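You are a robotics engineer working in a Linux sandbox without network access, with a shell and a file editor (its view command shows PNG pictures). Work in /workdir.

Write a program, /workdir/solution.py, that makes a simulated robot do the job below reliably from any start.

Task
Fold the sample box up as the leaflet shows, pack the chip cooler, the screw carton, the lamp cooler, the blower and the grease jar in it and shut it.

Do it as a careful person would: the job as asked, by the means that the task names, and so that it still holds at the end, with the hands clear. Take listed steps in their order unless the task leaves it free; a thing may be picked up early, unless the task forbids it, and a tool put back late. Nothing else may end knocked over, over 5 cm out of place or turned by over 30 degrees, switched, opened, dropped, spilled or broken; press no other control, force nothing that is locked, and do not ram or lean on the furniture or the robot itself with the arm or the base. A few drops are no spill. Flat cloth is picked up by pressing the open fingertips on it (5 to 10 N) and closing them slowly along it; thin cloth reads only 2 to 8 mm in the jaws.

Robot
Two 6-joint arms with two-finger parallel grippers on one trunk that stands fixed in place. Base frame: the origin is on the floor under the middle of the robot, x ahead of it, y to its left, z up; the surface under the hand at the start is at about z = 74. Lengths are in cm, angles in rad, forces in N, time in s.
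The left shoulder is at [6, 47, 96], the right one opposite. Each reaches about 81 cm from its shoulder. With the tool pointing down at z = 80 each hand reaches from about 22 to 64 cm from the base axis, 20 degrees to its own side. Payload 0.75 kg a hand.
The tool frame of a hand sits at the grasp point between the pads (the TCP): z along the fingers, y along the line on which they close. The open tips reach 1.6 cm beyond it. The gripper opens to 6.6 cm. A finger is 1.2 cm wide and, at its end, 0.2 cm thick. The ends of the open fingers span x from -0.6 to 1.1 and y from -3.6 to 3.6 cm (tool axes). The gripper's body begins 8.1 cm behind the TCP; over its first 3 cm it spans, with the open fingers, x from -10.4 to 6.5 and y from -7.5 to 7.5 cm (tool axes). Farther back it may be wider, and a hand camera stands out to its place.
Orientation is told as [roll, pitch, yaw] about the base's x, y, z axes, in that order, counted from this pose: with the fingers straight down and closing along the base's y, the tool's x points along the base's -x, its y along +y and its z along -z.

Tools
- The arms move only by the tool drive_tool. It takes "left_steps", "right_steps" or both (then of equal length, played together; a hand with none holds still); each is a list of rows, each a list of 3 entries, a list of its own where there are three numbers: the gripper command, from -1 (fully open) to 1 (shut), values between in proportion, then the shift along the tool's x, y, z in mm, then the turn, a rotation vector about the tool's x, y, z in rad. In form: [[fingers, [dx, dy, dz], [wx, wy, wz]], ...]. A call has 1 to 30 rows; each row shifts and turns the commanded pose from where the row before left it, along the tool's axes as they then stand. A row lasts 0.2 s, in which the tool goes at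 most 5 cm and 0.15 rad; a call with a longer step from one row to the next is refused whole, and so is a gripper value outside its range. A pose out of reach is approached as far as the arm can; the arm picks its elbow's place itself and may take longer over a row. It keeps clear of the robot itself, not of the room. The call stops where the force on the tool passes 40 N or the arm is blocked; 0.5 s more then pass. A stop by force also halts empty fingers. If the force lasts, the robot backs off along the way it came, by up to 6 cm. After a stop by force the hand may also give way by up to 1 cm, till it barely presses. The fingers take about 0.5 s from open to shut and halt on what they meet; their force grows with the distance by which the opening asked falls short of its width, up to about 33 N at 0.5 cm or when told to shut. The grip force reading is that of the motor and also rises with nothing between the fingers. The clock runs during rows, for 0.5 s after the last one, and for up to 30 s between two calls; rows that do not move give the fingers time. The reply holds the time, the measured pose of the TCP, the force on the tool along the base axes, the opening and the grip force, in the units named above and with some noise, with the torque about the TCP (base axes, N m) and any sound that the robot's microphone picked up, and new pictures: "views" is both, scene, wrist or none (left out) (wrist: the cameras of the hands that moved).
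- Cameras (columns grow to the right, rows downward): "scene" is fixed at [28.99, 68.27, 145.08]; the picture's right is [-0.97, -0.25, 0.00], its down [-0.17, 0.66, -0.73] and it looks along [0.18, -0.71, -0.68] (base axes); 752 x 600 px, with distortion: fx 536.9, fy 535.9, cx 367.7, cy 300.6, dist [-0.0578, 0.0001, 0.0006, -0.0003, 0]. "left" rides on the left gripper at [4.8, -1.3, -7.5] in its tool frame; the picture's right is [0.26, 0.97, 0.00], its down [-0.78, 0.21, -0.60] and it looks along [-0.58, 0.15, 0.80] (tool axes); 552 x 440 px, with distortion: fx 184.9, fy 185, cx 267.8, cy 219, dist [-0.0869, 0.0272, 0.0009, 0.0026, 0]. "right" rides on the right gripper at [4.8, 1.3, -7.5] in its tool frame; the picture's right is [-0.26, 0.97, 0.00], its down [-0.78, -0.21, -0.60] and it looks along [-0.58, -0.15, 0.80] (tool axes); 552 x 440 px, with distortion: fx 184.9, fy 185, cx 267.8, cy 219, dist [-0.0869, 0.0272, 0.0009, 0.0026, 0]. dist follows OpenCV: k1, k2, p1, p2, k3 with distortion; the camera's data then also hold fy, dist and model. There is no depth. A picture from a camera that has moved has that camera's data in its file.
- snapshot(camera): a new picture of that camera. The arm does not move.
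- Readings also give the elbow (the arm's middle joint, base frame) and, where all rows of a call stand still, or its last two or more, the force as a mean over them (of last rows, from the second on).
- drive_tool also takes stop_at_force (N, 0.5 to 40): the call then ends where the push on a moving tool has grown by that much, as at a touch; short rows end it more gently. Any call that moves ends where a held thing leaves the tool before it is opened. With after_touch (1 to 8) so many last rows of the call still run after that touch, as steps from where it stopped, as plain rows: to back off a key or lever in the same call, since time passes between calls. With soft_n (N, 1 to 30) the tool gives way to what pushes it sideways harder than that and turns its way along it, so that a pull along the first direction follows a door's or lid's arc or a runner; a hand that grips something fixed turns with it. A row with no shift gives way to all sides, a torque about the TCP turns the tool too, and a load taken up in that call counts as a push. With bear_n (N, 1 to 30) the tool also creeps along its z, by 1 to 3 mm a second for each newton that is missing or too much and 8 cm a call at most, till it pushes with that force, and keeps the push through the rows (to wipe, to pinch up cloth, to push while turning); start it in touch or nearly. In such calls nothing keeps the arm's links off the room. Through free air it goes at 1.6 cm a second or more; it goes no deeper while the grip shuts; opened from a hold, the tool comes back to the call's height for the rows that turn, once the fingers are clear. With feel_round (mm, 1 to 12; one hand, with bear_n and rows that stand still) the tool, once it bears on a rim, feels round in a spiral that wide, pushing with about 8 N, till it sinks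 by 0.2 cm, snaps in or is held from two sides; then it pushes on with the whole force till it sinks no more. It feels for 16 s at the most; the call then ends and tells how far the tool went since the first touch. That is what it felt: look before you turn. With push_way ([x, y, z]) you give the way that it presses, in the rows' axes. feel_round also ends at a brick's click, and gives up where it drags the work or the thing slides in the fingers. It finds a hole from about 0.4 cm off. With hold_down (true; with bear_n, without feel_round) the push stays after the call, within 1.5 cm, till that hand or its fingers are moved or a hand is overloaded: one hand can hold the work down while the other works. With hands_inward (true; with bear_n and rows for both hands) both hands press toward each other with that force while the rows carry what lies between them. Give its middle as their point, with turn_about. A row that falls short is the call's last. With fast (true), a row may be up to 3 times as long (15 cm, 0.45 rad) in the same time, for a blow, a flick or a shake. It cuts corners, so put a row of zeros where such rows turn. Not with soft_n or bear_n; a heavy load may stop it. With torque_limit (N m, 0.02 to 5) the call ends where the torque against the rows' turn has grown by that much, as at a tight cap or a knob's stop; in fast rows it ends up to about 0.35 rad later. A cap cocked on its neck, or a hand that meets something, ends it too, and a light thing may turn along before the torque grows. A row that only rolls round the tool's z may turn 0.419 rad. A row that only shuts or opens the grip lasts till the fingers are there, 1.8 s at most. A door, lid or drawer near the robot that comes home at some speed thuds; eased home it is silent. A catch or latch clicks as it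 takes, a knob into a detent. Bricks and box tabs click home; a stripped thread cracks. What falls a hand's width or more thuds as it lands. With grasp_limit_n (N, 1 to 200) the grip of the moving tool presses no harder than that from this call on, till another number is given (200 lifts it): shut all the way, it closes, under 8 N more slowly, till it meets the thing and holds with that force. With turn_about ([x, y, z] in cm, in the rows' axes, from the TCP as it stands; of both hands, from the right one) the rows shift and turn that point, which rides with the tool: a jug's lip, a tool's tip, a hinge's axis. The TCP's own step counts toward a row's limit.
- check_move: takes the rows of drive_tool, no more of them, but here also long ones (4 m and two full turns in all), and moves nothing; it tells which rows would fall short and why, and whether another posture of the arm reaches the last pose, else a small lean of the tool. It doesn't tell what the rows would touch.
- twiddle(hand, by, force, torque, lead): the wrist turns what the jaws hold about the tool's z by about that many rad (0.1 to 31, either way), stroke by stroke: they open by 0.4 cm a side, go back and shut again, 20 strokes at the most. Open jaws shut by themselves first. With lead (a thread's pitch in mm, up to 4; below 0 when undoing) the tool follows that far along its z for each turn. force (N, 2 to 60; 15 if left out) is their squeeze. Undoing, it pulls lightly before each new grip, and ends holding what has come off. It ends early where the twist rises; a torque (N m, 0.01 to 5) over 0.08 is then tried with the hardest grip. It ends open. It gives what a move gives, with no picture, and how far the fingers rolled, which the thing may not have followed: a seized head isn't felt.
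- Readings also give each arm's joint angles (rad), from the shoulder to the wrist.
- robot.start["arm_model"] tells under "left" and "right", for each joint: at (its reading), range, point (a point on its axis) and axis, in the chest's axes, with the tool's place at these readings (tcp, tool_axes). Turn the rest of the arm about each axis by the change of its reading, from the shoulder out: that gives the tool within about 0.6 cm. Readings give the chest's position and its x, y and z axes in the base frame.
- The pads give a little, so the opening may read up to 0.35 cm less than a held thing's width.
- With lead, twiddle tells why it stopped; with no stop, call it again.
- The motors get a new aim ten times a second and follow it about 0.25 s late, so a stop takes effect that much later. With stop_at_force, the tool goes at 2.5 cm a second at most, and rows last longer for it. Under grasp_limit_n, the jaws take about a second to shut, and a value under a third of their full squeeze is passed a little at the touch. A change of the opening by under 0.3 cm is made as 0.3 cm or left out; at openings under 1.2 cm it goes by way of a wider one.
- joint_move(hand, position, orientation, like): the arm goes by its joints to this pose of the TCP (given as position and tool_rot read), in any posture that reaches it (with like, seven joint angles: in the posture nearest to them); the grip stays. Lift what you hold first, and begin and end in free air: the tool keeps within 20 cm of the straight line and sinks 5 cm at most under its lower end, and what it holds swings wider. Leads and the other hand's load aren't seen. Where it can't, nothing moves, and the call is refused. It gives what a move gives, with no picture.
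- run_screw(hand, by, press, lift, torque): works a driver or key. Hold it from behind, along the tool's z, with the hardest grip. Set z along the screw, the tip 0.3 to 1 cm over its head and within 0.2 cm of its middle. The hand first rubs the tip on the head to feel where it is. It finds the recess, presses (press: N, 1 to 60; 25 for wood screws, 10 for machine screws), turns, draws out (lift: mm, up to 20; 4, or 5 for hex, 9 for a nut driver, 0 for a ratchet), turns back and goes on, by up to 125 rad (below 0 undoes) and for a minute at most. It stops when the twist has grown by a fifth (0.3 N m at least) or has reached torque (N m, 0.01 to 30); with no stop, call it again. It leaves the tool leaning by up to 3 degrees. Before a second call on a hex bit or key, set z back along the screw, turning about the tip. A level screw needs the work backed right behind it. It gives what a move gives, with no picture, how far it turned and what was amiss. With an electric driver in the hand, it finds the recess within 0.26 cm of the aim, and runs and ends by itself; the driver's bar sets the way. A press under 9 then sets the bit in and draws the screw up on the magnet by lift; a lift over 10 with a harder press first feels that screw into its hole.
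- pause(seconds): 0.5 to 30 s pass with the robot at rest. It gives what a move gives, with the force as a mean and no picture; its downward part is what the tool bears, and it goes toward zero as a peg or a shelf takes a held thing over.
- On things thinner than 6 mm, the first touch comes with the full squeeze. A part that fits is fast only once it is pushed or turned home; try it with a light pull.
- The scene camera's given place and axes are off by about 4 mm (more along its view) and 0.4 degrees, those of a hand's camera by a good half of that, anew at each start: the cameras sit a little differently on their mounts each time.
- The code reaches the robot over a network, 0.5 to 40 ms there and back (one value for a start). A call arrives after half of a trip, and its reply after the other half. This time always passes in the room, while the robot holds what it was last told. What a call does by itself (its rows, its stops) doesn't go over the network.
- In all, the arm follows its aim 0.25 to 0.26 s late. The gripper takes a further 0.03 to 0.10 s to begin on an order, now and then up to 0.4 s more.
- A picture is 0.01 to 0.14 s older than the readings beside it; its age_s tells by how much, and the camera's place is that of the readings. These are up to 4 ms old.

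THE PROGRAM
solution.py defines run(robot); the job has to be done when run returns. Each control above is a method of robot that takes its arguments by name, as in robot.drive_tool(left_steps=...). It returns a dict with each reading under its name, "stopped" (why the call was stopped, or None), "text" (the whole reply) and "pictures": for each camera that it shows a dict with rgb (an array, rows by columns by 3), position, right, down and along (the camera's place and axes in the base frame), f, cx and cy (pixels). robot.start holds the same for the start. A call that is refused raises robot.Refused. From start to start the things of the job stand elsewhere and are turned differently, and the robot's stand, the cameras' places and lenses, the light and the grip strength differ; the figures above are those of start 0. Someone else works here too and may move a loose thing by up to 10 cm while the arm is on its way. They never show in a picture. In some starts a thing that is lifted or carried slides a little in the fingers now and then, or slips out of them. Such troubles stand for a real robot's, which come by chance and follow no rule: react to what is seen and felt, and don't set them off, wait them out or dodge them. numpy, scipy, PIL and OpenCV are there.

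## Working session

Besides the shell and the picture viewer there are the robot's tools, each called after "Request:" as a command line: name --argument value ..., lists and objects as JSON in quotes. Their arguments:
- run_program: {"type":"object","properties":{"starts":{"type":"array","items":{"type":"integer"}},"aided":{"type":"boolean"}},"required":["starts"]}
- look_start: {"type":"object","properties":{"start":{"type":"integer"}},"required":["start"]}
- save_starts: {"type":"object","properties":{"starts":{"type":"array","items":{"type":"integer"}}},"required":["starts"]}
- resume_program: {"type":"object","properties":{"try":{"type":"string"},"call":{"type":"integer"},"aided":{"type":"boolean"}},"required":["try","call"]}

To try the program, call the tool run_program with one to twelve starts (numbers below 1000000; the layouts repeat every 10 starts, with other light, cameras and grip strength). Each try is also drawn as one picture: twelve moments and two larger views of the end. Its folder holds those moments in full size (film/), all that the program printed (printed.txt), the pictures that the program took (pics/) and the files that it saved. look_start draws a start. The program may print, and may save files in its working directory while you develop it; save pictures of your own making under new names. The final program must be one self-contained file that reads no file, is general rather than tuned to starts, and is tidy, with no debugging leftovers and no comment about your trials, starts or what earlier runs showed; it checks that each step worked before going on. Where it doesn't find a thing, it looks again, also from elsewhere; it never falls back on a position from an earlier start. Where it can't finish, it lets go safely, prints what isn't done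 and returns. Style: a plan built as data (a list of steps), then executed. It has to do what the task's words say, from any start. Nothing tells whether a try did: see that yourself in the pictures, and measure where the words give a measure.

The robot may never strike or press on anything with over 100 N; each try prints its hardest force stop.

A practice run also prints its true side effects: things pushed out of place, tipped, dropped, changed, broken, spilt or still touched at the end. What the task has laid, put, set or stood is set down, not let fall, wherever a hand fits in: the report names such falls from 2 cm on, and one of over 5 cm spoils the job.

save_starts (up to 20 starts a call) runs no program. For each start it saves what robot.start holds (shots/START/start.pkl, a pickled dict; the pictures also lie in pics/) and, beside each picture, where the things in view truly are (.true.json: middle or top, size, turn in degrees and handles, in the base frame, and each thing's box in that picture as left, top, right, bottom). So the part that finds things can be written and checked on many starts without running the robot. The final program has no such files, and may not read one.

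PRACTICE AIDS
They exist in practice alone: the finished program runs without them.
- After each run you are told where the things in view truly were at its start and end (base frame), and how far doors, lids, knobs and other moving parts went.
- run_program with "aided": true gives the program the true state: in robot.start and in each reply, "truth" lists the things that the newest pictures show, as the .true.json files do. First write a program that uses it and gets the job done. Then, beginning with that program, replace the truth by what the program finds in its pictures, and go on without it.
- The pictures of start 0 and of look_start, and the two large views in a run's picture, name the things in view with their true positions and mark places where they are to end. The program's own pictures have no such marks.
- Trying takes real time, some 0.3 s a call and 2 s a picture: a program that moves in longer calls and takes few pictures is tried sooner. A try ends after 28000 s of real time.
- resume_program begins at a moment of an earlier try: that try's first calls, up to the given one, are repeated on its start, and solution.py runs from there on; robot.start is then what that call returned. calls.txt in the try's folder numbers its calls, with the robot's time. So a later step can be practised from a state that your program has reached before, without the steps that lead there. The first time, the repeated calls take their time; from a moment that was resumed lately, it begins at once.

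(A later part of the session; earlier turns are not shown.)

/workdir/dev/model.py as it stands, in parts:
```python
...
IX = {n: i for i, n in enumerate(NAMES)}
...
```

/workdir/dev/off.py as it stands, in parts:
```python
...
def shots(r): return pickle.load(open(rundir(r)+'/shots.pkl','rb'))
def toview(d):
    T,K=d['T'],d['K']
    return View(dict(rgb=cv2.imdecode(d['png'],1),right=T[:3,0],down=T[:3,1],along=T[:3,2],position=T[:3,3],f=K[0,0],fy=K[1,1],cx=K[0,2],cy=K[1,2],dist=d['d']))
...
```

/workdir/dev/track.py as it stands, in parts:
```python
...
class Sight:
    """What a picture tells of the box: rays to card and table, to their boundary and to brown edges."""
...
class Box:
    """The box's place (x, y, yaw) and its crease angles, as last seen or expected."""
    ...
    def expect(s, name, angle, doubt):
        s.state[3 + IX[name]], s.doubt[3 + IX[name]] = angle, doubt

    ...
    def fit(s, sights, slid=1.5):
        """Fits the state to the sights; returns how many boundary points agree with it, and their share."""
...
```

Request:
run_program --starts '[1,2,4,5,7,8]' --aided true

```text
start 1: the program ran to its end; ended at 927 s after 489 calls; force stops 0; side effects: none; picture: runs/102_start1/film.png
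truly, at the start (base frame, cm): sample box middle [42.0, 3.9, 74.1], turned 13.0 degrees; chip cooler middle [36.5, -21.9, 75.2], turned -65.0 degrees; sample box inside top [42.0, 4.0, 74.3], turned 13.0 degrees; screw carton middle [42.6, -34.2, 75.1], turned -107.0 degrees; lamp cooler middle [46.3, -25.4, 75.2], turned -98.0 degrees; blower middle [60.3, -19.6, 75.0], turned -125.0 degrees; grease jar middle [57.0, -35.9, 75.4], turned -105.0 degrees; sample box left side middle [29.6, 1.0, 74.1], turned to 0.0 degrees (shut 90.0, open 0.0); sample box left back ear middle [27.1, 11.9, 74.1], turned to 0.0 degrees (shut 90.0, open 0.0); sample box left front ear middle [32.1, -9.9, 74.1], turned to -0.0 degrees (shut 90.0, open 0.0); sample box back wall middle [39.5, 14.8, 74.1], turned to -0.0 degrees (shut 90.0, open 0.0); sample box front wall middle [44.5, -7.1, 74.1], turned to -0.0 degrees (shut 90.0, open 0.0); sample box wall top middle [45.2, -9.9, 74.1], turned to -0.0 degrees (shut 90.0, open 0.0); sample box left lid wing middle [25.6, 23.0, 74.1], turned to 0.0 degrees (shut 90.0, open 0.0); sample box inner wall middle [45.8, -12.6, 74.1], turned to -0.0 degrees (shut 90.0, open 0.0); sample box lid middle [37.1, 25.3, 74.1], turned to -0.0 degrees (shut 90.0, open 0.0)
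truly, at the end (base frame, cm): sample box middle [41.1, -1.2, 74.1], turned 0.0 degrees; sample box inside top [41.1, -1.0, 74.3], turned 0.0 degrees; sample box wall top middle [41.2, -9.6, 79.3], turned to 85.9 degrees (shut 90.0, open 0.0); sample box left front ear middle [33.9, -9.6, 76.7], turned to 89.6 degrees (shut 90.0, open 0.0); sample box front wall middle [41.2, -9.9, 76.7], turned to 89.4 degrees (shut 90.0, open 0.0); sample box inner wall middle [41.2, -9.2, 76.8], turned to 93.2 degrees (shut 90.0, open 0.0); sample box left back ear middle [33.7, 7.1, 76.7], turned to 89.5 degrees (shut 90.0, open 0.0); sample box back wall middle [41.0, 7.5, 76.7], turned to 87.7 degrees (shut 90.0, open 0.0)
truly, parts that move: sample box left side turns from 90 (shut) to 0 (open) degrees: 0 at the start, 0 to 140.1 on the way, 89.6 at the end; sample box left back ear turns from 90 (shut) to 0 (open) degrees: 0 at the start, -8.6 to 165.9 on the way, 89.5 at the end; sample box left front ear turns from 90 (shut) to 0 (open) degrees: -0 at the start, -8.4 to 91.1 on the way, 89.6 at the end; sample box back wall turns from 90 (shut) to 0 (open) degrees: -0 at the start, -1.7 to 90.5 on the way, 87.7 at the end; sample box front wall turns from 90 (shut) to 0 (open) degrees: -0 at the start, -0 to 90.6 on the way, 89.4 at the end; sample box wall top turns from 90 (shut) to 0 (open) degrees: -0 at the start, -0 to 87.7 on the way, 85.9 at the end; sample box left lid wing turns from 90 (shut) to 0 (open) degrees: 0 at the start, 0 to 156.5 on the way, 92.3 at the end; sample box inner wall turns from 90 (shut) to 0 (open) degrees: -0 at the start, -0 to 124.8 on the way, 93.2 at the end

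start 2: the program ran to its end; ended at 1305 s after 743 calls; force stops 4, the hardest at 40 N; side effects: none; picture: runs/102_start2/film.png
truly, at the start (base frame, cm): sample box middle [45.5, 3.9, 74.1], turned 0.0 degrees; chip cooler middle [34.9, -27.6, 75.2], turned -71.0 degrees; sample box inside top [45.5, 4.0, 74.3], turned 0.0 degrees; screw carton middle [46.1, -31.2, 75.1], turned -122.0 degrees; lamp cooler middle [48.9, -22.2, 75.2], turned -76.0 degrees; blower middle [59.6, -18.5, 75.0], turned -126.0 degrees; grease jar middle [57.7, -33.8, 75.4], turned -109.0 degrees; sample box left side middle [32.8, 3.9, 74.1], turned to 0.0 degrees (shut 90.0, open 0.0); sample box left back ear middle [32.9, 15.1, 74.1], turned to 0.0 degrees (shut 90.0, open 0.0); sample box left front ear middle [32.8, -7.4, 74.1], turned to -0.0 degrees (shut 90.0, open 0.0); sample box back wall middle [45.6, 15.1, 74.1], turned to -0.0 degrees (shut 90.0, open 0.0); sample box front wall middle [45.5, -7.4, 74.1], turned to -0.0 degrees (shut 90.0, open 0.0); sample box wall top middle [45.5, -10.3, 74.1], turned to -0.0 degrees (shut 90.0, open 0.0); sample box inner wall middle [45.5, -13.1, 74.1], turned to -0.0 degrees (shut 90.0, open 0.0); sample box left lid wing middle [33.9, 26.1, 74.1], turned to 0.0 degrees (shut 90.0, open 0.0); sample box right side middle [58.2, 3.8, 74.1], turned to 0.0 degrees (shut 90.0, open 0.0)
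truly, at the end (base frame, cm): sample box middle [49.1, -0.2, 74.1], turned -5.0 degrees; chip cooler middle [43.7, -3.2, 75.5], turned -5.0 degrees; sample box inside top [49.1, 0.0, 74.3], turned -5.0 degrees; screw carton middle [44.0, 3.2, 75.4], turned -95.0 degrees; grease jar middle [49.3, -0.9, 75.7], turned -70.0 degrees; sample box left lid wing middle [39.9, 8.4, 85.9], turned to 84.6 degrees (shut 90.0, open 0.0); sample box lid middle [49.9, 9.6, 86.1], turned to 52.1 degrees (shut 90.0, open 0.0); sample box lid flap middle [49.6, 6.0, 95.3], turned to 38.5 degrees (shut 90.0, open 0.0); sample box left back ear middle [42.4, 8.9, 76.8], turned to 86.3 degrees (shut 90.0, open 0.0); sample box wall top middle [48.4, -8.5, 79.3], turned to 76.6 degrees (shut 90.0, open 0.0); sample box front wall middle [48.4, -8.9, 76.7], turned to 89.6 degrees (shut 90.0, open 0.0); sample box back wall middle [49.9, 10.0, 76.2], turned to 51.8 degrees (shut 90.0, open 0.0); sample box inner wall middle [48.5, -8.2, 76.9], turned to 102.3 degrees (shut 90.0, open 0.0)
truly, parts that move: sample box left side turns from 90 (shut) to 0 (open) degrees: 0 at the start, 0 to 140.8 on the way, 88.7 at the end; sample box left back ear turns from 90 (shut) to 0 (open) degrees: 0 at the start, -10.1 to 165.2 on the way, 86.3 at the end; sample box left front ear turns from 90 (shut) to 0 (open) degrees: -0 at the start, -9.9 to 167.1 on the way, 89.6 at the end; sample box back wall turns from 90 (shut) to 0 (open) degrees: -0 at the start, -1.8 to 90.5 on the way, 51.8 at the end; sample box front wall turns from 90 (shut) to 0 (open) degrees: -0 at the start, -0 to 90.6 on the way, 89.6 at the end; sample box wall top turns from 90 (shut) to 0 (open) degrees: -0 at the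 start, -0 to 79.9 on the way, 76.6 at the end; sample box inner wall turns from 90 (shut) to 0 (open) degrees: -0 at the start, -0 to 125.7 on the way, 102.3 at the end; sample box left lid wing turns from 90 (shut) to 0 (open) degrees: 0 at the start, -0.3 to 156.3 on the way, 84.6 at the end
FAILED 22 a hand was stopped on its way

start 4: the program ran to its end; ended at 913 s after 498 calls; force stops 0; side effects: none; picture: runs/102_start4/film.png
truly, at the start (base frame, cm): sample box middle [41.3, 7.0, 74.1], turned -9.0 degrees; chip cooler middle [37.5, -23.6, 75.2], turned -95.0 degrees; sample box inside top [41.3, 7.2, 74.3], turned -9.0 degrees; screw carton middle [36.5, -35.3, 75.1], turned -85.0 degrees; lamp cooler middle [48.1, -20.3, 75.2], turned -67.0 degrees; blower middle [55.9, -26.2, 75.0], turned -68.0 degrees; grease jar middle [48.8, -33.4, 75.4], turned -93.0 degrees; sample box left side middle [28.7, 8.9, 74.1], turned to 0.0 degrees (shut 90.0, open 0.0); sample box front wall middle [39.6, -4.1, 74.1], turned to -0.0 degrees (shut 90.0, open 0.0); sample box left front ear middle [27.0, -2.2, 74.1], turned to -0.0 degrees (shut 90.0, open 0.0); sample box wall top middle [39.1, -7.0, 74.1], turned to -0.0 degrees (shut 90.0, open 0.0); sample box inner wall middle [38.7, -9.8, 74.1], turned to -0.0 degrees (shut 90.0, open 0.0); sample box back wall middle [43.0, 18.1, 74.1], turned to -0.0 degrees (shut 90.0, open 0.0); sample box left back ear middle [30.5, 20.0, 74.1], turned to 0.0 degrees (shut 90.0, open 0.0); sample box right side middle [53.9, 5.0, 74.1], turned to 0.0 degrees (shut 90.0, open 0.0); sample box right front ear middle [52.1, -6.1, 74.1], turned to -0.0 degrees (shut 90.0, open 0.0)
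truly, at the end (base frame, cm): sample box inside top [40.9, -1.7, 74.3], turned 0.0 degrees; sample box wall top middle [40.9, -10.3, 79.3], turned to 79.5 degrees (shut 90.0, open 0.0); sample box left front ear middle [33.7, -10.3, 76.7], turned to 89.6 degrees (shut 90.0, open 0.0); sample box front wall middle [41.0, -10.6, 76.7], turned to 89.5 degrees (shut 90.0, open 0.0); sample box inner wall middle [40.9, -9.9, 76.9], turned to 99.6 degrees (shut 90.0, open 0.0); sample box left back ear middle [33.5, 6.4, 76.7], turned to 89.5 degrees (shut 90.0, open 0.0); sample box back wall middle [40.8, 6.8, 76.7], turned to 88.4 degrees (shut 90.0, open 0.0)
truly, parts that move: sample box left side turns from 90 (shut) to 0 (open) degrees: 0 at the start, 0 to 141 on the way, 89.7 at the end; sample box front wall turns from 90 (shut) to 0 (open) degrees: -0 at the start, -0 to 90.6 on the way, 89.5 at the end; sample box left front ear turns from 90 (shut) to 0 (open) degrees: -0 at the start, -10.3 to 164.5 on the way, 89.6 at the end; sample box wall top turns from 90 (shut) to 0 (open) degrees: -0 at the start, -0 to 80.8 on the way, 79.5 at the end; sample box inner wall turns from 90 (shut) to 0 (open) degrees: -0 at the start, -0 to 124.1 on the way, 99.6 at the end; sample box back wall turns from 90 (shut) to 0 (open) degrees: -0 at the start, -1.6 to 90.5 on the way, 88.4 at the end; sample box left back ear turns from 90 (shut) to 0 (open) degrees: 0 at the start, -10.5 to 166.8 on the way, 89.5 at the end; sample box right side turns from 90 (shut) to 0 (open) degrees: 0 at the start, 0 to 142.8 on the way, 89.6 at the end

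start 5: the program ran to its end; ended at 920 s after 502 calls; force stops 0; side effects: none; picture: runs/102_start5/film.png
truly, at the start (base frame, cm): sample box middle [44.3, 5.5, 74.1], turned -1.0 degrees; chip cooler middle [40.8, -25.3, 75.2], turned -91.0 degrees; sample box inside top [44.3, 5.7, 74.3], turned -1.0 degrees; screw carton middle [49.3, -33.8, 75.1], turned -88.0 degrees; lamp cooler middle [49.5, -19.9, 75.2], turned -71.0 degrees; blower middle [60.0, -19.5, 75.0], turned -92.0 degrees; grease jar middle [48.3, -26.9, 75.4], turned -87.0 degrees; sample box left side middle [31.6, 5.6, 74.1], turned to 0.0 degrees (shut 90.0, open 0.0); sample box left front ear middle [31.5, -5.6, 74.1], turned to -0.0 degrees (shut 90.0, open 0.0); sample box left back ear middle [31.8, 16.8, 74.1], turned to 0.0 degrees (shut 90.0, open 0.0); sample box inner wall middle [44.1, -11.5, 74.1], turned to -0.0 degrees (shut 90.0, open 0.0); sample box front wall middle [44.2, -5.7, 74.1], turned to -0.0 degrees (shut 90.0, open 0.0); sample box back wall middle [44.5, 16.7, 74.1], turned to -0.0 degrees (shut 90.0, open 0.0); sample box wall top middle [44.2, -8.6, 74.1], turned to -0.0 degrees (shut 90.0, open 0.0); sample box right side middle [57.0, 5.3, 74.1], turned to 0.0 degrees (shut 90.0, open 0.0); sample box left lid wing middle [32.9, 27.9, 74.1], turned to 0.0 degrees (shut 90.0, open 0.0)
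truly, at the end (base frame, cm): sample box middle [40.6, -2.3, 74.1], turned 1.0 degrees; sample box inside top [40.6, -2.1, 74.3], turned 1.0 degrees; sample box wall top middle [40.7, -10.6, 79.3], turned to 77.8 degrees (shut 90.0, open 0.0); sample box left front ear middle [33.5, -10.7, 76.7], turned to 89.6 degrees (shut 90.0, open 0.0); sample box front wall middle [40.7, -10.9, 76.7], turned to 89.6 degrees (shut 90.0, open 0.0); sample box inner wall middle [40.7, -10.2, 76.9], turned to 101.2 degrees (shut 90.0, open 0.0); sample box back wall middle [40.5, 6.4, 76.7], turned to 89.9 degrees (shut 90.0, open 0.0)
truly, parts that move: sample box left side turns from 90 (shut) to 0 (open) degrees: 0 at the start, 0 to 139.7 on the way, 89.9 at the end; sample box left front ear turns from 90 (shut) to 0 (open) degrees: -0 at the start, -7.6 to 164.3 on the way, 89.6 at the end; sample box left back ear turns from 90 (shut) to 0 (open) degrees: 0 at the start, -7.8 to 166.1 on the way, 89.6 at the end; sample box inner wall turns from 90 (shut) to 0 (open) degrees: -0 at the start, -0 to 125.1 on the way, 101.2 at the end; sample box front wall turns from 90 (shut) to 0 (open) degrees: -0 at the start, -0 to 90.6 on the way, 89.6 at the end; sample box back wall turns from 90 (shut) to 0 (open) degrees: -0 at the start, -1.8 to 90.5 on the way, 89.9 at the end; sample box wall top turns from 90 (shut) to 0 (open) degrees: -0 at the start, -0 to 79.4 on the way, 77.8 at the end; sample box right side turns from 90 (shut) to 0 (open) degrees: 0 at the start, 0 to 142.1 on the way, 89.5 at the end

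start 7: the program ran to its end; ended at 924 s after 506 calls; force stops 0; side effects: none; picture: runs/102_start7/film.png
truly, at the start (base frame, cm): sample box middle [47.7, 5.3, 74.1], turned -3.0 degrees; chip cooler middle [38.0, -20.7, 75.2], turned -107.0 degrees; sample box inside top [47.7, 5.5, 74.3], turned -3.0 degrees; screw carton middle [40.5, -32.7, 75.1], turned -101.0 degrees; lamp cooler middle [49.4, -21.7, 75.2], turned -74.0 degrees; blower middle [57.9, -20.9, 75.0], turned -125.0 degrees; grease jar middle [64.0, -30.4, 75.4], turned -112.0 degrees; sample box left side middle [35.0, 6.0, 74.1], turned to 0.0 degrees (shut 90.0, open 0.0); sample box left back ear middle [35.6, 17.2, 74.1], turned to 0.0 degrees (shut 90.0, open 0.0); sample box left front ear middle [34.4, -5.2, 74.1], turned to -0.0 degrees (shut 90.0, open 0.0); sample box back wall middle [48.3, 16.5, 74.1], turned to -0.0 degrees (shut 90.0, open 0.0); sample box front wall middle [47.1, -5.9, 74.1], turned to -0.0 degrees (shut 90.0, open 0.0); sample box left lid wing middle [37.3, 28.2, 74.1], turned to 0.0 degrees (shut 90.0, open 0.0); sample box wall top middle [46.9, -8.8, 74.1], turned to -0.0 degrees (shut 90.0, open 0.0); sample box inner wall middle [46.8, -11.6, 74.1], turned to -0.0 degrees (shut 90.0, open 0.0); sample box lid middle [48.9, 27.2, 74.1], turned to 0.0 degrees (shut 90.0, open 0.0)
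truly, at the end (base frame, cm): sample box middle [40.4, -1.1, 74.1], turned 1.0 degrees; sample box inside top [40.4, -0.9, 74.3], turned 1.0 degrees; sample box wall top middle [40.6, -9.4, 79.3], turned to 79.2 degrees (shut 90.0, open 0.0); sample box left front ear middle [33.4, -9.6, 76.7], turned to 89.6 degrees (shut 90.0, open 0.0); sample box front wall middle [40.6, -9.8, 76.7], turned to 89.5 degrees (shut 90.0, open 0.0); sample box inner wall middle [40.6, -9.0, 76.9], turned to 99.9 degrees (shut 90.0, open 0.0); sample box left back ear middle [32.8, 7.1, 76.7], turned to 89.5 degrees (shut 90.0, open 0.0); sample box back wall middle [40.1, 7.7, 76.7], turned to 87.7 degrees (shut 90.0, open 0.0)
truly, parts that move: sample box left side turns from 90 (shut) to 0 (open) degrees: 0 at the start, 0 to 140.1 on the way, 89.8 at the end; sample box left back ear turns from 90 (shut) to 0 (open) degrees: 0 at the start, -8.6 to 165.3 on the way, 89.5 at the end; sample box left front ear turns from 90 (shut) to 0 (open) degrees: -0 at the start, -8.4 to 166.6 on the way, 89.6 at the end; sample box back wall turns from 90 (shut) to 0 (open) degrees: -0 at the start, -1.8 to 90.5 on the way, 87.7 at the end; sample box front wall turns from 90 (shut) to 0 (open) degrees: -0 at the start, -0 to 90.6 on the way, 89.5 at the end; sample box left lid wing turns from 90 (shut) to 0 (open) degrees: 0 at the start, 0 to 157.9 on the way, 93.2 at the end; sample box wall top turns from 90 (shut) to 0 (open) degrees: -0 at the start, -0 to 80.7 on the way, 79.2 at the end; sample box inner wall turns from 90 (shut) to 0 (open) degrees: -0 at the start, -0 to 124.7 on the way, 99.9 at the end

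start 8: the program ran to its end; ended at 917 s after 508 calls; force stops 0; side effects: none; picture: runs/102_start8/film.png
truly, at the start (base frame, cm): sample box middle [43.1, 4.1, 74.1], turned -23.0 degrees; chip cooler middle [35.2, -19.4, 75.2], turned -79.0 degrees; sample box inside top [43.1, 4.2, 74.3], turned -23.0 degrees; screw carton middle [37.5, -32.5, 75.1], turned -84.0 degrees; lamp cooler middle [45.8, -23.9, 75.2], turned -129.0 degrees; blower middle [62.5, -19.5, 75.0], turned -63.0 degrees; grease jar middle [51.0, -33.5, 75.4], turned -76.0 degrees; sample box front wall middle [38.7, -6.3, 74.1], turned to -0.0 degrees (shut 90.0, open 0.0); sample box left side middle [31.4, 9.0, 74.1], turned to 0.0 degrees (shut 90.0, open 0.0); sample box left front ear middle [27.0, -1.3, 74.1], turned to -0.0 degrees (shut 90.0, open 0.0); sample box wall top middle [37.6, -8.9, 74.1], turned to -0.0 degrees (shut 90.0, open 0.0); sample box inner wall middle [36.5, -11.5, 74.1], turned to -0.0 degrees (shut 90.0, open 0.0); sample box back wall middle [47.5, 14.4, 74.1], turned to -0.0 degrees (shut 90.0, open 0.0); sample box left back ear middle [35.7, 19.3, 74.1], turned to 0.0 degrees (shut 90.0, open 0.0); sample box right side middle [54.8, -0.9, 74.1], turned to 0.0 degrees (shut 90.0, open 0.0); sample box right front ear middle [50.4, -11.2, 74.1], turned to -0.0 degrees (shut 90.0, open 0.0)
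truly, at the end (base frame, cm): sample box middle [41.4, -2.0, 74.1], turned 2.0 degrees; sample box inside top [41.4, -1.8, 74.3], turned 2.0 degrees; sample box wall top middle [41.7, -10.3, 79.3], turned to 81.8 degrees (shut 90.0, open 0.0); sample box left front ear middle [34.4, -10.6, 76.7], turned to 89.6 degrees (shut 90.0, open 0.0); sample box front wall middle [41.7, -10.7, 76.7], turned to 89.5 degrees (shut 90.0, open 0.0); sample box inner wall middle [41.6, -10.0, 76.8], turned to 97.3 degrees (shut 90.0, open 0.0); sample box lid flap middle [41.6, -9.5, 76.5], turned to 85.7 degrees (shut 90.0, open 0.0); sample box left back ear middle [33.8, 6.1, 76.7], turned to 89.5 degrees (shut 90.0, open 0.0); sample box back wall middle [41.0, 6.7, 76.7], turned to 88.2 degrees (shut 90.0, open 0.0)
truly, parts that move: sample box front wall turns from 90 (shut) to 0 (open) degrees: -0 at the start, -0 to 90.6 on the way, 89.5 at the end; sample box left side turns from 90 (shut) to 0 (open) degrees: 0 at the start, 0 to 140.7 on the way, 89.7 at the end; sample box left front ear turns from 90 (shut) to 0 (open) degrees: -0 at the start, -9.6 to 167.2 on the way, 89.6 at the end; sample box wall top turns from 90 (shut) to 0 (open) degrees: -0 at the start, -0 to 83.4 on the way, 81.8 at the end; sample box inner wall turns from 90 (shut) to 0 (open) degrees: -0 at the start, -0 to 126.4 on the way, 97.3 at the end; sample box back wall turns from 90 (shut) to 0 (open) degrees: -0 at the start, -1.6 to 90.5 on the way, 88.2 at the end; sample box left back ear turns from 90 (shut) to 0 (open) degrees: 0 at the start, -9.8 to 165.6 on the way, 89.5 at the end; sample box right side turns from 90 (shut) to 0 (open) degrees: 0 at the start, 0 to 137.2 on the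 way, 89.6 at the end
```

```bash
cd /workdir/dev; ./sm 102; for s in 1 4 5 7 8; do tail -1 ../runs/102_start$s/notes.txt | cut -c1-220; done; W=160 ./nn 102_start2 21 | cut -c1-160 | head -60
```

```text
102_start1 2:62 3:27 4:17 5:29 6:12 7:56 8:53 9:10 10:57 11:76 12:42 13:69~ 14:58~ 15:23 16:28 17:33 18:26 19:26 20:28 21:8 22:75 
102_start2 2:80 3:27 4:16 5:30 6:18 7:53 8:53 9:10 10:57 11:119 12:41 13:67~ 14:58~ 15:23 16:28 17:41 18:168## 19:26 20:29 21:6 22:234!!!!#### FAILED 22 a hand was stopped on its way
102_start4 2:60 3:27 4:18 5:28 6:13 7:56 8:52 9:10 10:57 11:72 12:42 13:70~ 14:59~~~ 15:23 16:29 17:43 18:25 19:25 20:28 21:6 22:74 
102_start5 2:78 3:27 4:17 5:30 6:12 7:55 8:53 9:10 10:59 11:71 12:41 13:67 14:54~ 15:23 16:30 17:33 18:25 19:24 20:26 21:7 22:74 
102_start7 2:79 3:27 4:19~ 5:30 6:12 7:52 8:44 9:12 10:57 11:73 12:41 13:67~ 14:58~ 15:24 16:31 17:26 18:25 19:27 20:26 21:3 22:76 
102_start8 2:80 3:29 4:19~ 5:29 6:17 7:46 8:45 9:9 10:57 11:79 12:40 13:66~ 14:59~ 15:23 16:28 17:32 18:24 19:24 20:26 21:7 22:74 
926 look#50 453 0.95 [41.  -1.3  0.5] n89 f89 nF90 fF90 nB89 fB89 F90 R80 I100 K87 L91 nW90 fW90 T90 | d[-0.1 -0.1  0.5] n90 f90 nF90 fF90 nB90 fB90 F89 R86 I93 K88 L95 nW92 fW93 T85
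913 look#52 490 0.94 [41.3 -1.8  0.7] n89 f89 nF90 fF90 nB89 fB89 F90 R80 I100 K88 L94 nW90 fW90 T90 | d[0.4 0.1 0.7] n90 f90 nF90 fF90 nB90 fB90 F90 R80 I100 K88 L94 nW96 fW91 T86
920 look#52 472 0.95 [41.3 -2.1  1.1] n89 f89 nF90 fF90 nB89 fB89 F90 R80 I100 K90 L88 nW90 fW90 T90 | d[0.7 0.2 0.1] n90 f90 nF90 fF90 nB90 fB90 F90 R78 I101 K90 L92 nW93 fW94 T88
924 look#52 309 0.95 [40.8 -1.1  1.4] n89 f89 nF90 fF90 nB89 fB89 F90 R80 I100 K87 L91 nW90 fW90 T90 | d[0.4 0.  0.4] n90 f90 nF90 fF90 nB90 fB90 F90 R79 I100 K88 L95 nW93 fW91 T85
917 look#52 426 0.98 [41.  -2.   2.1] n89 f89 nF90 fF90 nB89 fB89 F90 R80 I100 K88 L95 nW90 fW90 T90 | d[-0.4  0.   0.1] n90 f90 nF90 fF90 nB90 fB90 F90 R82 I97 K88 L94 nW93 fW93 T86
1051 == 21 check_packed
1057 == 22 shut
1057 lower -1 0.0 0.0
1072 lid l tip[-0. 5.6 14.2] err[-0. 0. 0.] gap3.07 g0.0 F[-10. 9. 2.] n90 f89 K74 L45 nW93 fW94 T60 [41. -1.8 0.] 
1074 lid l tip[0.2 8.5 8.1] err[0.2 0.1 0.2] gap4.11 g0.2 F[2. -1. 6.] n90 f89 K71 L54 nW93 fW94 T60 [41. -1.8 0.] 
1075 lid l tip[0.1 6.5 6.8] err[0.1 -0.4 1.1] gap5.25 g0.0 F[-11. 10. 11.] n90 f89 K90 L53 nW93 fW94 T59 [41. -1.8 0.] 
1077 held [1.8 -1.1 -5.6] l tip[0.1 6.5 6.7] err[0.1 -0.4 0.9] gap5.25 g0.0 F[-8. 7. 15.] n90 f89 K90 L54 nW93 fW94 T59 [41. -1.8 0.] 
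1079 tuck -1 0.0
1083 look74 330 0.94 K90 L55 nW90 fW90 T59 | d[0.3 0.1 0.5] n90 f89 K90 L54 nW93 fW93 T59
1087 bend r tip[-0.1 -5.6 13.8] err[-0.1 -0.1 0.2] gap3.41 g0.5 F[-10. -11. 1.] o14/82.03 n90 f89 K90 L54 nW93 fW93 T71 [41. -1.9 0.] 
1089 bent [2.7 3.8 -3.8] r tip[0. -5.3 13.7] err[0. 0.1 0.1] gap3.41 g0.1 F[-11. -9. 0.] o7/81.41 n90 f89 K90 L60 nW93 fW93 T60 [41. -1.9 0.] 
1090 bend r tip[0.1 -5.1 13.1] err[0.1 -0.3 0.] gap3.43 g1.7 F[-10. -13. 2.] o7/81.29 n90 f89 K89 L63 nW93 fW93 T63 [41. -1.9 0.] 
1091 bent [2.4 4.5 -3.1] r tip[0. -5. 13.1] err[0. -0.1 0.1] gap3.43 g0.0 F[-10. -13. 2.] o7/81.26 n90 f89 K88 L64 nW93 fW93 T63 [41. -1.9 0.] 
1092 bend r tip[0.1 -4.5 12.8] err[0.1 -0.4 0.2] gap3.46 g2.7 F[-9. -14. 4.] o7/81.15 n90 f89 K85 L70 nW93 fW93 T63 [41. -1.9 0.] 
1094 bent [2.2 4.8 -2.9] r tip[0.2 -4.5 12.8] err[0.2 -0.4 0.1] gap3.48 g3.0 F[-9. -12. 3.] o8/81.14 n90 f89 K85 L70 nW93 fW93 T63 [41. -1.9 0.] 
1094 look75 262 0.79 K90 L60 nW90 fW90 T60 | d[0.3 0.5 0.3] n90 f89 K85 L70 nW93 fW93 T63
1098 entered r tip[0.5 -6.2 7.7] err[0.5 -0.2 0.7] gap3.41 g0.2 F[0. -7. 11.] o4/80.01 n90 f89 K87 L88 nW91 fW93 T44 [41.2 -0.9 1.] 
1099 down l tip[0.2 6.9 4.5] err[0.2 0.3 0.1] gap5.28 g0.1 F[-11. 13. 6.] n90 f89 K90 L85 nW91 fW93 T49 [41.2 -0.9 1.] 
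1107 pressed r tip[0. -5.9 6.1] err[0. 0.1 0.5] gap6.58 g0.0 F[7. 4. 12.] o4/79.76 n90 f89 K90 L88 nW91 fW93 T17 [41.2 -0.9 1.] 
1109 free r tip[-0.3 -6.3 9.7] err[-0.3 -0.3 -0.4] gap6.6 g0.1 F[-1. -1. -8.] n90 f89 K86 L78 nW91 fW93 T37 [41.2 -0.9 1.] 
1136 look76 263 0.82 K74 L34 nW90 fW90 T70 | d[0.3 1.5 0.1] n90 f89 K52 L52 nW91 fW92 T38
1136 look77 255 0.80 K70 L30 nW90 fW90 T59 | d[0.3 1.2 0.1] n90 f89 K52 L52 nW91 fW92 T38
1136 lower -1 0.0 0.0
1152 lid l tip[0.5 3.9 14.3] err[0.5 0.2 1.2] gap2.86 g1.2 F[-12. 19. 13.] n90 f89 K65 L59 nW90 fW90 T38 [41.5 0. 0.] 
1154 lid l tip[0.9 7.5 9.2] err[0.9 -0.2 1.8] gap4.19 g4.7 F[2. 1. 17.] n90 f89 nB101 fB102 K66 L58 nW90 fW89 T38 [41.6 -0.1 0.] 
1154 STOP drive_tool row 4 (left hand): the force on the tool passed its limit a [5. -4. 0.] [-4. -4. 0.]
1157 SETBACK a hand was stopped on its way
1185 look78 416 0.95 K50 L54 nW90 fW90 T39 | d[0.2 -0. -0.3] K52 L52 nW87 fW88 T38
1185 look79 416 0.95 K50 L54 nW90 fW90 T39 | d[0.2 -0.1 -0.3] K52 L52 nW87 fW88 T38
1185 lower -1 0.0 0.0
1196 STOP drive_tool row 17 (left hand): the force on the tool passed its limit [8. -5. -0.] [2. -3. -1.]
1202 SETBACK a hand was stopped on its way
1230 look80 391 0.93 K49 L55 nW90 fW90 T38 | d[0.2 -0. 0.1] K52 L52 nW86 fW86 T38
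1230 look81 386 0.93 K49 L55 nW90 fW90 T37 | d[0.2 -0. 0.2] K52 L52 nW86 fW86 T38
1230 lower -1 0.0 0.0
1241 STOP drive_tool row 17 (left hand): the force on the tool passed its limit [10. -6. -2.] [3. -3. -0.]
1246 SETBACK a hand was stopped on its way
1275 look82 343 0.94 K49 L56 nW90 fW90 T34 | d[0.2 -0.1 0.4] K52 L52 nW85 fW85 T38
1275 look83 349 0.94 K49 L56 nW90 fW90 T34 | d[0.2 -0.1 0.4] K52 L52 nW85 fW85 T38
1275 lower -1 0.0 0.0
1286 STOP drive_tool row 17 (left hand): the force on the tool passed its limit [10. -6. -0.] [2. -2. -1.]
1291 SETBACK a hand was stopped on its way
```

```bash
cd /workdir/dev; cat show.py; python show.py 102_start2 74 76; for s in 1 4 5 7 8; do W=125 ./nn 102_start$s 22 | grep -E "held|bent|entered|lid l" | sed -n '3,4p;7,8p' | sed 's/n[89][09] f[89][09] //' ; done
```

```text
from off import *
S=shots(sys.argv[1]); ims=[]
for k in sys.argv[2:]:
    d=S[int(k)]; b=Box(d['state'][:3]); b.state=d['state']
    ims+=[draw(Sight(toview(v)),b.frames()) for v in d['views']]
sheet(ims)
869 lid l tip[0.3 6.7 6.2] err[0.3 -0.2 0.5] gap5.34 g0.2 F[-10. 10. 6.] F90 R86 I93 K90 L58 nW93 fW93 T59 [41.2 -1.6 1.] 
871 held [-3.9 4.6 0.1] l tip[0.3 6.7 6.1] err[0.3 -0.3 0.3] gap5.36 g0.7 F[2. 1. 7.] F90 R86 I93 K90 L59 nW93 fW93 T59 [41.2
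885 bent [-3.5 2.9 1.8] r tip[0.1 -4.9 11.2] err[0.1 -0. -0.1] gap3.48 g2.0 F[-3. -9. 2.] o8/81.01 F89 R86 I93 K88 L65 nW93 f
888 entered r tip[-0.2 -5.7 7.1] err[-0.2 0.3 0.] gap3.44 g1.2 F[2. -1. 5.] o5/80.15 F89 R86 I93 K87 L82 nW93 fW93 T105 [41.1
858 lid l tip[0.3 6.9 5.9] err[0.3 -0.1 0.2] gap5.28 g0.6 F[-10. 10. 6.] K90 L60 nW96 fW91 T59 [40.9 -1.9 0.] 
860 held [-4.3 3.9 1.6] l tip[0.2 6.9 5.9] err[0.2 -0.1 0.1] gap5.28 g0.7 F[-3. 5. 6.] K90 L61 nW96 fW91 T59 [40.9 -1
872 bent [-0. 1.9 0.] r tip[0.2 -5.1 11.1] err[0.2 0. 0.1] gap3.44 g1.5 F[-10. -13. 4.] o5/81.67 K89 L65 nW96 fW91 T1
874 entered r tip[0.1 -6.2 7.1] err[0.1 0. 0.] gap3.44 g0.8 F[2. -0. 4.] o5/80.80 K86 L81 nW96 fW91 T100 [40.9 -1.9 1
864 lid l tip[0.3 6.9 5.8] err[0.3 -0. 0.] gap5.25 g0.3 F[-11. 10. 5.] K90 L61 nW93 fW94 T59 [40.6 -2.2 1.] 
866 held [-4.1 3.5 2.6] l tip[0.3 6.9 5.8] err[0.3 -0. 0.] gap5.29 g0.2 F[-7. 6. 6.] K90 L61 nW93 fW94 T59 [40.6 -2.2
878 bent [0.7 3.5 0.5] r tip[0.1 -5. 10.8] err[0.1 0. -0.1] gap3.48 g2.2 F[-13. -14. 0.] o7/81.65 K90 L64 nW93 fW94 T
881 entered r tip[0.3 -5.9 7.3] err[0.3 0.1 0.2] gap3.4 g1.0 F[3. 0. 5.] o5/80.77 K86 L81 nW93 fW94 T101 [40.6 -2.2 1
866 lid l tip[0.4 6.8 6.3] err[0.4 -0.1 0.5] gap5.33 g0.5 F[-9. 10. 6.] K90 L58 nW94 fW91 T59 [40.6 -1.7 1.] 
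868 held [-4.7 3.3 -1.7] l tip[0.3 6.8 6.] err[0.3 -0.1 0.2] gap5.35 g0.6 F[-1. 2. 6.] K90 L61 nW94 fW91 T59 [40.6 -1
882 bent [-1.4 3.6 -0.2] r tip[0.1 -5.2 10.8] err[0.1 -0.1 -0.] gap3.45 g1.9 F[-10. -15. 3.] o6/80.66 K86 L72 nW94 fW
885 entered r tip[-0.1 -6. 7.1] err[-0.1 0.1 0.] gap3.42 g1.1 F[2. 0. 4.] o5/80.01 K86 L82 nW94 fW91 T101 [40.4 -1.1 
861 lid l tip[0.3 6.7 6.] err[0.3 -0.2 0.2] gap5.33 g0.1 F[-11. 10. 5.] F90 R82 I97 K90 L61 nW94 fW93 T58 [41.4 -2. 2
863 held [-3.7 4.5 1.4] l tip[0.1 6.8 5.9] err[0.1 -0.1 0.2] gap5.35 g0.1 F[-7. 6. 5.] F90 R82 I97 K90 L61 nW94 fW93 
876 bent [-5. 1.7 0.6] r tip[0.3 -5.1 10.9] err[0.3 -0.1 -0.] gap3.46 g1.5 F[-10. -14. 2.] o5/81.82 F90 R82 I97 K88 L
879 entered r tip[-0.6 -5.8 6.8] err[-0.6 0.1 -0.2] gap3.42 g0.6 F[3. 0. 5.] o4/80.85 F90 R82 I97 K86 L82 nW93 fW93 T
```

View /tmp/m.png

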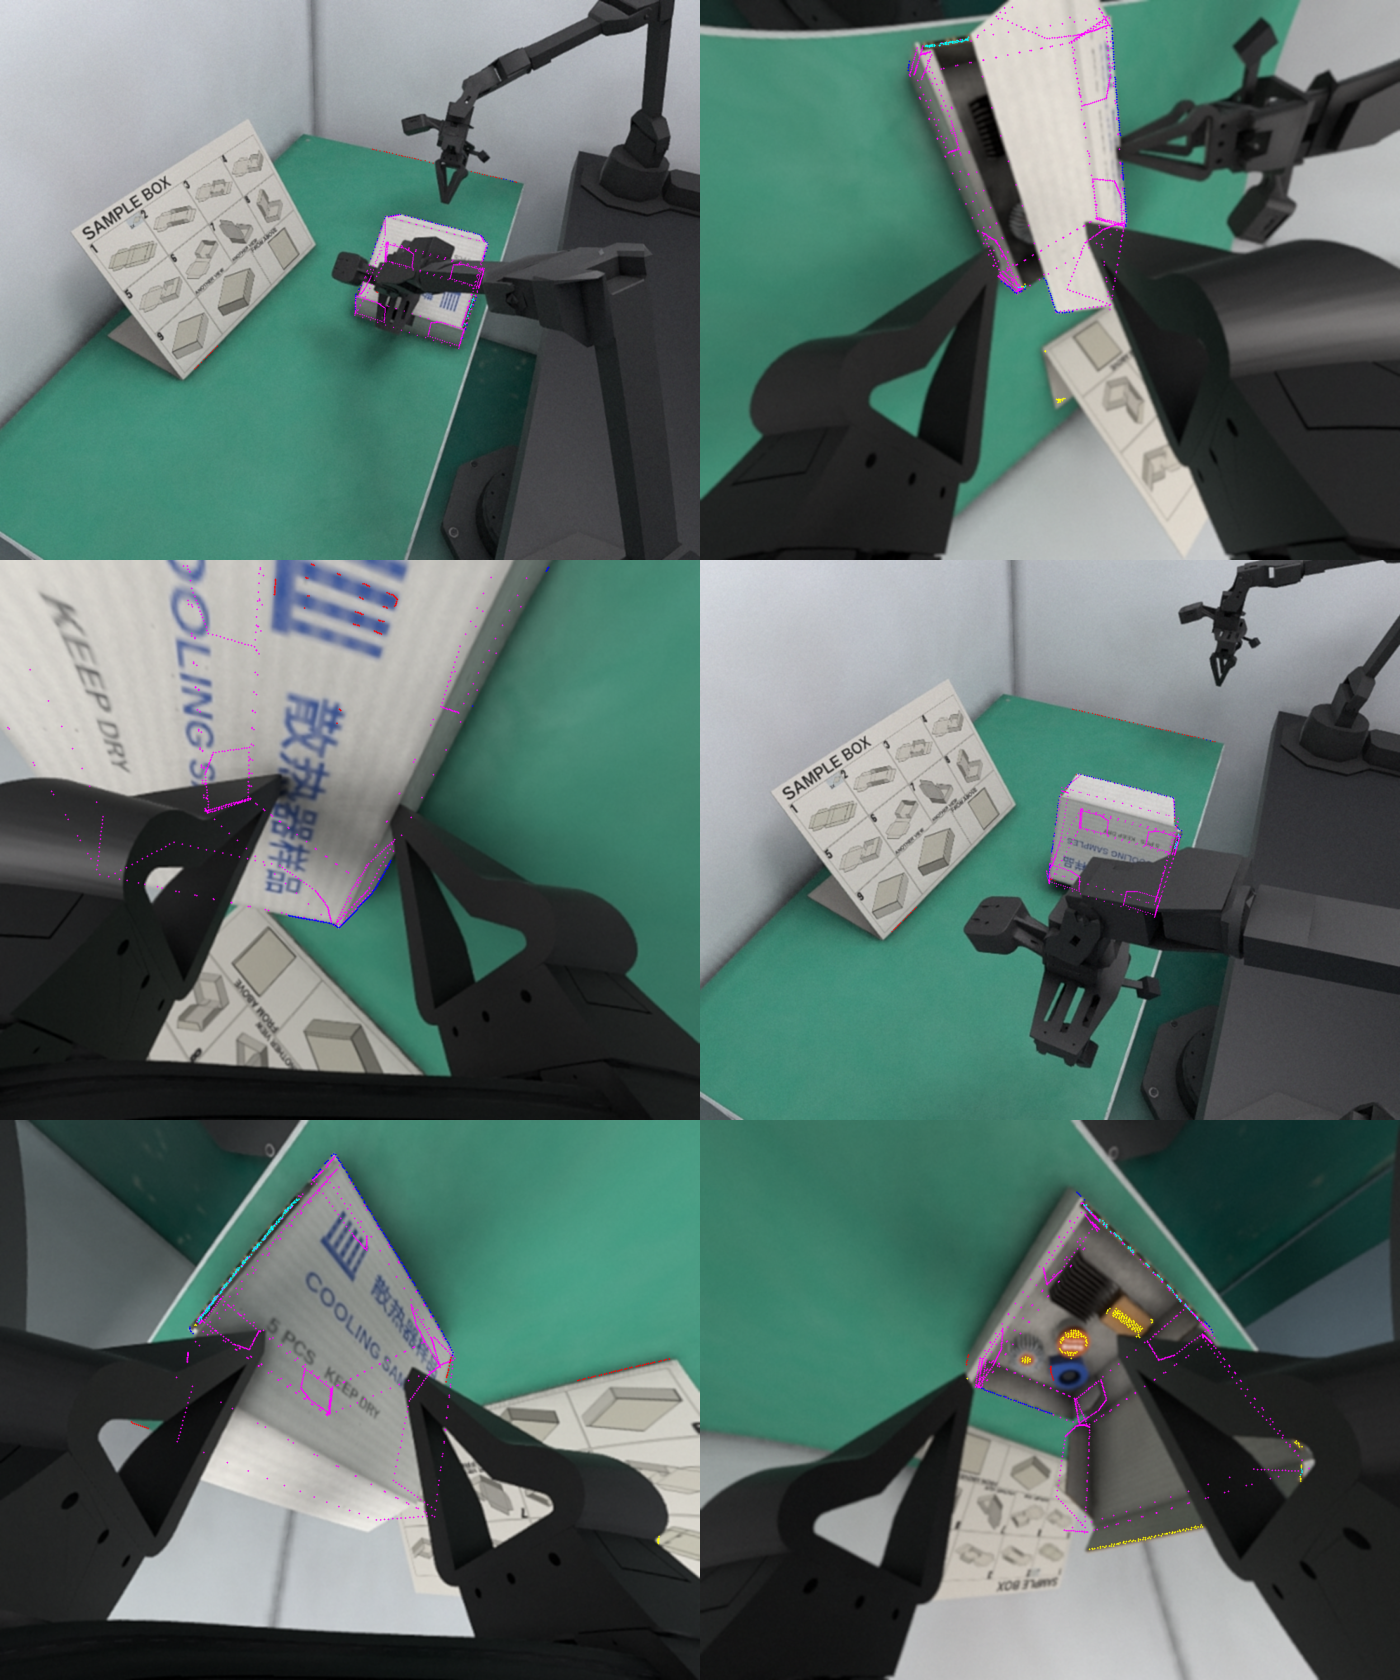

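```bash
cd /workdir/dev; cat off.py; cat > /tmp/a1.py <<'E'
import sys; sys.path.insert(0,'/workdir/dev')
from off import *
for st in (1,2,4,5,7,8):
    S=shots(f'102_start{st}'); L=[l for l in open(f'/workdir/runs/102_start{st}/notes.txt')]
    i=[k for k,l in enumerate(L) if ' entered ' in l][0]; k=int(L[i-1].split('look#')[1].split()[0]); d=S[k]
    for T0 in (100,):
        b=Box(d['state'][:3]); b.state=d['state'].copy()
        b.expect('back',88,3); b.expect('lid',65,6); b.expect('tuck',T0,25)
        c=b.fit([Sight(toview(v)) for v in d['views']],0.5)
        print(st,c,[round(b[n]) for n in('back','lid','tuck')],np.round(b.spread[[3+IX[n] for n in('back','lid','tuck')]],1),[round(d['truth'][1][IX[n]]) for n in('back','lid','tuck')])
E
python /tmp/a1.py;  W=160 ./nn 102_start2 18 19 | cut -c1-140 | grep -v look
```

```text
import os
HERE=os.path.dirname(os.path.abspath(__file__))
for f in open(HERE+'/parts.txt').read().split(): exec(compile(open(HERE+'/'+f+'.py').read(),f+'.py','exec'))
import pickle,time,json,sys,glob
from PIL import Image
np.set_printoptions(linewidth=200,suppress=True,precision=2)
def note(*a): print(*a)
def draw(sight,F,k=2):
    v=sight.view; im=cv2.resize(v.rgb,None,fx=k,fy=k,interpolation=cv2.INTER_CUBIC)
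    def dots(uv,c):
        for p in uv:
            if np.all(np.abs(p)<3000): cv2.circle(im,(int((p[0]+.5)*k),int((p[1]+.5)*k)),1,c,-1)
    for i,P in enumerate(OUTLINES):
        Q=np.array([[*(a+(b-a)*t),0] for a,b in sides_of(P)[:len(P)] for t in np.linspace(0,1,14)]); uv,ok=v.sees(xf(F[i],Q)); dots(uv[ok],(255,0,255))
    m=np.abs(sight.misses(F))<2; n=len(sight.edge)
    e=v.proj(sight.eye+sight.edge*20); dots(e[m[:n]],(0,0,255)); dots(e[~m[:n]],(255,0,0))
    b=v.proj(sight.eye+sight.brown*20); dots(b[m[n:]],(0,255,255)); dots(b[~m[n:]],(255,255,0))
    return im
def sheet(ims,out='/tmp/m.png',cols=2,w=700):
    h=int(w*.8); rows=(len(ims)+cols-1)//cols; M=np.zeros((rows*h,cols*w,3),np.uint8)
    for j,im in enumerate(ims): M[j//cols*h:j//cols*h+h,j%cols*w:j%cols*w+w]=cv2.resize(im,(w,h),interpolation=cv2.INTER_AREA)
    Image.fromarray(M).save(out)
def rundir(r): return glob.glob(f'{HERE}/../runs/{r}*')[0]
def shots(r): return pickle.load(open(rundir(r)+'/shots.pkl','rb'))
def toview(d):
    T,K=d['T'],d['K']
    return View(dict(rgb=cv2.imdecode(d['png'],1),right=T[:3,0],down=T[:3,1],along=T[:3,2],position=T[:3,3],f=K[0,0],fy=K[1,1],cx=K[0,2],cy=K[1,2],dist=d['d']))
class Fake:
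    def __init__(s,k=0): s.start=pickle.load(open(f'{HERE}/../shots/{k}/start.pkl','rb'))
1 (np.int64(307), np.float64(0.9331306990881459)) [88, 66, 103] [0.4 0.5 1.1] [88, 65, 104]
2 (np.int64(320), np.float64(0.9696969696969697)) [89, 65, 64] [0.5 0.6 0.6] [85, 70, 63]
4 (np.int64(255), np.float64(0.7870370370370371)) [90, 65, 108] [0.5 0.6 1.3] [89, 65, 101]
5 (np.int64(308), np.float64(0.9716088328075709)) [90, 64, 105] [0.4 0.5 1.1] [90, 64, 104]
7 (np.int64(308), np.float64(0.927710843373494)) [86, 72, 97] [0.5 0.5 1.1] [85, 72, 98]
8 (np.int64(295), np.float64(1.0)) [88, 66, 105] [0.4 1.1 1.3] [88, 66, 104]
828 == 18 pack lamp cooler
828 grip lamp cooler 3.6 take 0.0 tilt 18 across 20 [46.5 -4.6 74.3 330.6]
835 moved None [49.25532369 -22.18589924 74. 0.]
836 grip lamp cooler 3.6 take 0.0 tilt 18 across 20 [46.5 -4.6 74.3 330.6]
840 moved None [49.25532369 -22.18589924 74. 0.]
842 grip lamp cooler 3.6 take 0.0 tilt 18 across 20 [46.5 -4.6 74.3 330.6]
846 moved None [49.24965113 -22.16830995 74. 0.]
847 grip lamp cooler 3.6 take 0.0 tilt 18 across 20 [46.5 -4.6 74.3 330.6]
852 moved None [49.24965113 -22.16830995 74. 0.]
853 grip lamp cooler 3.6 take 0.0 tilt 18 across 20 [46.5 -4.6 74.3 330.6]
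858 moved None [49.24965113 -22.16830995 74. 0.]
859 grip lamp cooler 3.6 take 0.0 tilt 18 across 20 [46.5 -4.6 74.3 330.6]
863 moved None [49.24965113 -22.16830995 74. 0.]
864 grip lamp cooler 3.6 take 0.0 tilt 18 across 20 [46.5 -4.6 74.3 330.7]
869 moved None [49.25532369 -22.18589924 74. 0.]
870 grip lamp cooler 3.6 take 0.0 tilt 18 across 20 [46.5 -4.6 74.3 330.6]
874 moved None [49.21099759 -22.20349276 74. 0.]
874 SETBACK the lamp cooler is not in the box
898 grip lamp cooler 3.5 take 0.0 tilt 18 across 20 [46.5 -4.7 74.3 330.5]
904 moved None [49.25532369 -22.18589924 74. 0.]
906 grip lamp cooler 3.6 take 0.0 tilt 18 across 20 [46.5 -4.6 74.3 330.5]
910 moved None [49.24965113 -22.16830995 74. 0.]
911 grip lamp cooler 3.5 take 0.0 tilt 18 across 20 [46.5 -4.6 74.3 330.6]
915 moved None [49.24965113 -22.16830995 74. 0.]
916 grip lamp cooler 3.5 take 0.0 tilt 18 across 20 [46.5 -4.7 74.3 330.5]
921 moved None [49.25532369 -22.18589924 74. 0.]
922 grip lamp cooler 3.6 take 0.0 tilt 18 across 20 [46.5 -4.6 74.3 330.6]
925 moved None [49.25532369 -22.18589924 74. 0.]
926 grip lamp cooler 3.5 take 0.0 tilt 18 across 20 [46.5 -4.7 74.3 330.5]
930 moved None [49.24965113 -22.16830995 74. 0.]
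932 grip lamp cooler 3.5 take 0.0 tilt 18 across 20 [46.5 -4.7 74.3 330.4]
936 moved None [49.24965113 -22.16830995 74. 0.]
937 grip lamp cooler 3.5 take 0.0 tilt 18 across 20 [46.5 -4.7 74.3 330.5]
942 moved None [49.34621528 -22.18620309 74. 0.]
942 SETBACK the lamp cooler is not in the box
964 grip lamp cooler 3.5 take 0.0 tilt 18 across 20 [46.5 -4.6 74.3 330.4]
973 moved None [49.25532369 -22.18589924 74. 0.]
974 grip lamp cooler 2.8 take 0.0 tilt -36 across 60 [46.5 -4.7 74.3 15.4]
982 at r tip[8. -20.7 0.6] err[-0.2 -0.1 0.1] gap6.6 g0.2 F[-9. -7. 6.] n90 f89 K19 L19 nW93 fW94 T60 [41. -1.8 0.] 
984 gripped 4.6 r tip[8.1 -20.6 0.6] err[-0.1 -0. 0.1] gap4.37 g16.2 F[-10. -10. 6.] n90 f89 K19 L19 nW93 fW94 T60 [41. -1.8 0.] 
986 carry r tip[7.9 -20.9 7.4] err[-0.3 -0.2 -0.6] gap4.37 g15.6 F[-0. -0. -8.] n90 f89 K19 L19 nW93 fW94 T60 [41. -1.8 0.] 
988 carry r tip[5.6 -3.2 8.2] err[-0.1 -0.2 -0.1] gap4.37 g15.5 F[-10. -18. 0.] n90 f89 K19 L19 nW93 fW94 T60 [41. -1.8 0.] 
990 carry r tip[5.6 -3. 1.9] err[-0.1 0. 0.2] gap4.37 g16.0 F[-6. -10. 4.] n90 f89 K19 L19 nW93 fW94 T60 [41. -1.8 0.] 
992 carry r tip[5.6 -3. 0.8] err[-0.1 0. 0.1] gap4.37 g15.9 F[-10. -15. 5.] n90 f89 K19 L19 nW93 fW94 T60 [41. -1.8 0.] 
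996 == 19 pack blower
```

```bash
cd /workdir/runs/102_start2; grep -n -E "^[0-9]+ 83[0-9]\." calls.txt; ls pics | wc -l; ls pics | sed -n '1,6p'; cat pics/$(ls pics | grep right.json | tail -1) | head -c 600; du -sh /workdir/runs; df -h /workdir | tail -1
```

```text
449:449 834.9 s drive_tool
450:450 834.9 s snapshot
451:451 836.1 s drive_tool
452:452 836.1 s snapshot
453:453 836.2 s snapshot
454:454 836.3 s snapshot
494
000_left.json
000_left.png
000_right.json
000_right.png
000_scene.json
000_scene.png
{"position": [34.3, -12.51, 109.9], "right": [-0.5848, 0.8111, 0.0124], "down": [0.5125, 0.3575, 0.7808], "along": [0.6288, 0.4629, -0.6247], "f": 184.9, "cx": 267.8, "cy": 219.0, "fy": 185.0, "dist": [-0.0869, 0.0272, 0.0009, 0.0026, 0], "model": "radial", "age_s": 0.022}4.8G	/workdir/runs
/dev/vda        252G  6.3G   75G   8% /
```

```bash
cd /workdir/runs/102_start2; ls pics | grep png | awk -F_ '$1>440 && $1<470' | tr '\n' ' '; ls pics | grep png | tail -3; grep -c snapshot calls.txt; grep snapshot calls.txt | grep -n "^45[0-4] "
```

```text
441_right.png 443_right.png 453_right.png 454_scene.png 455_scene.png 459_right.png 460_scene.png 462_right.png 464_right.png 756_right.png
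758_scene.png
759_scene.png
238
127:450 834.9 s snapshot
128:452 836.1 s snapshot
129:453 836.2 s snapshot
130:454 836.3 s snapshot
```

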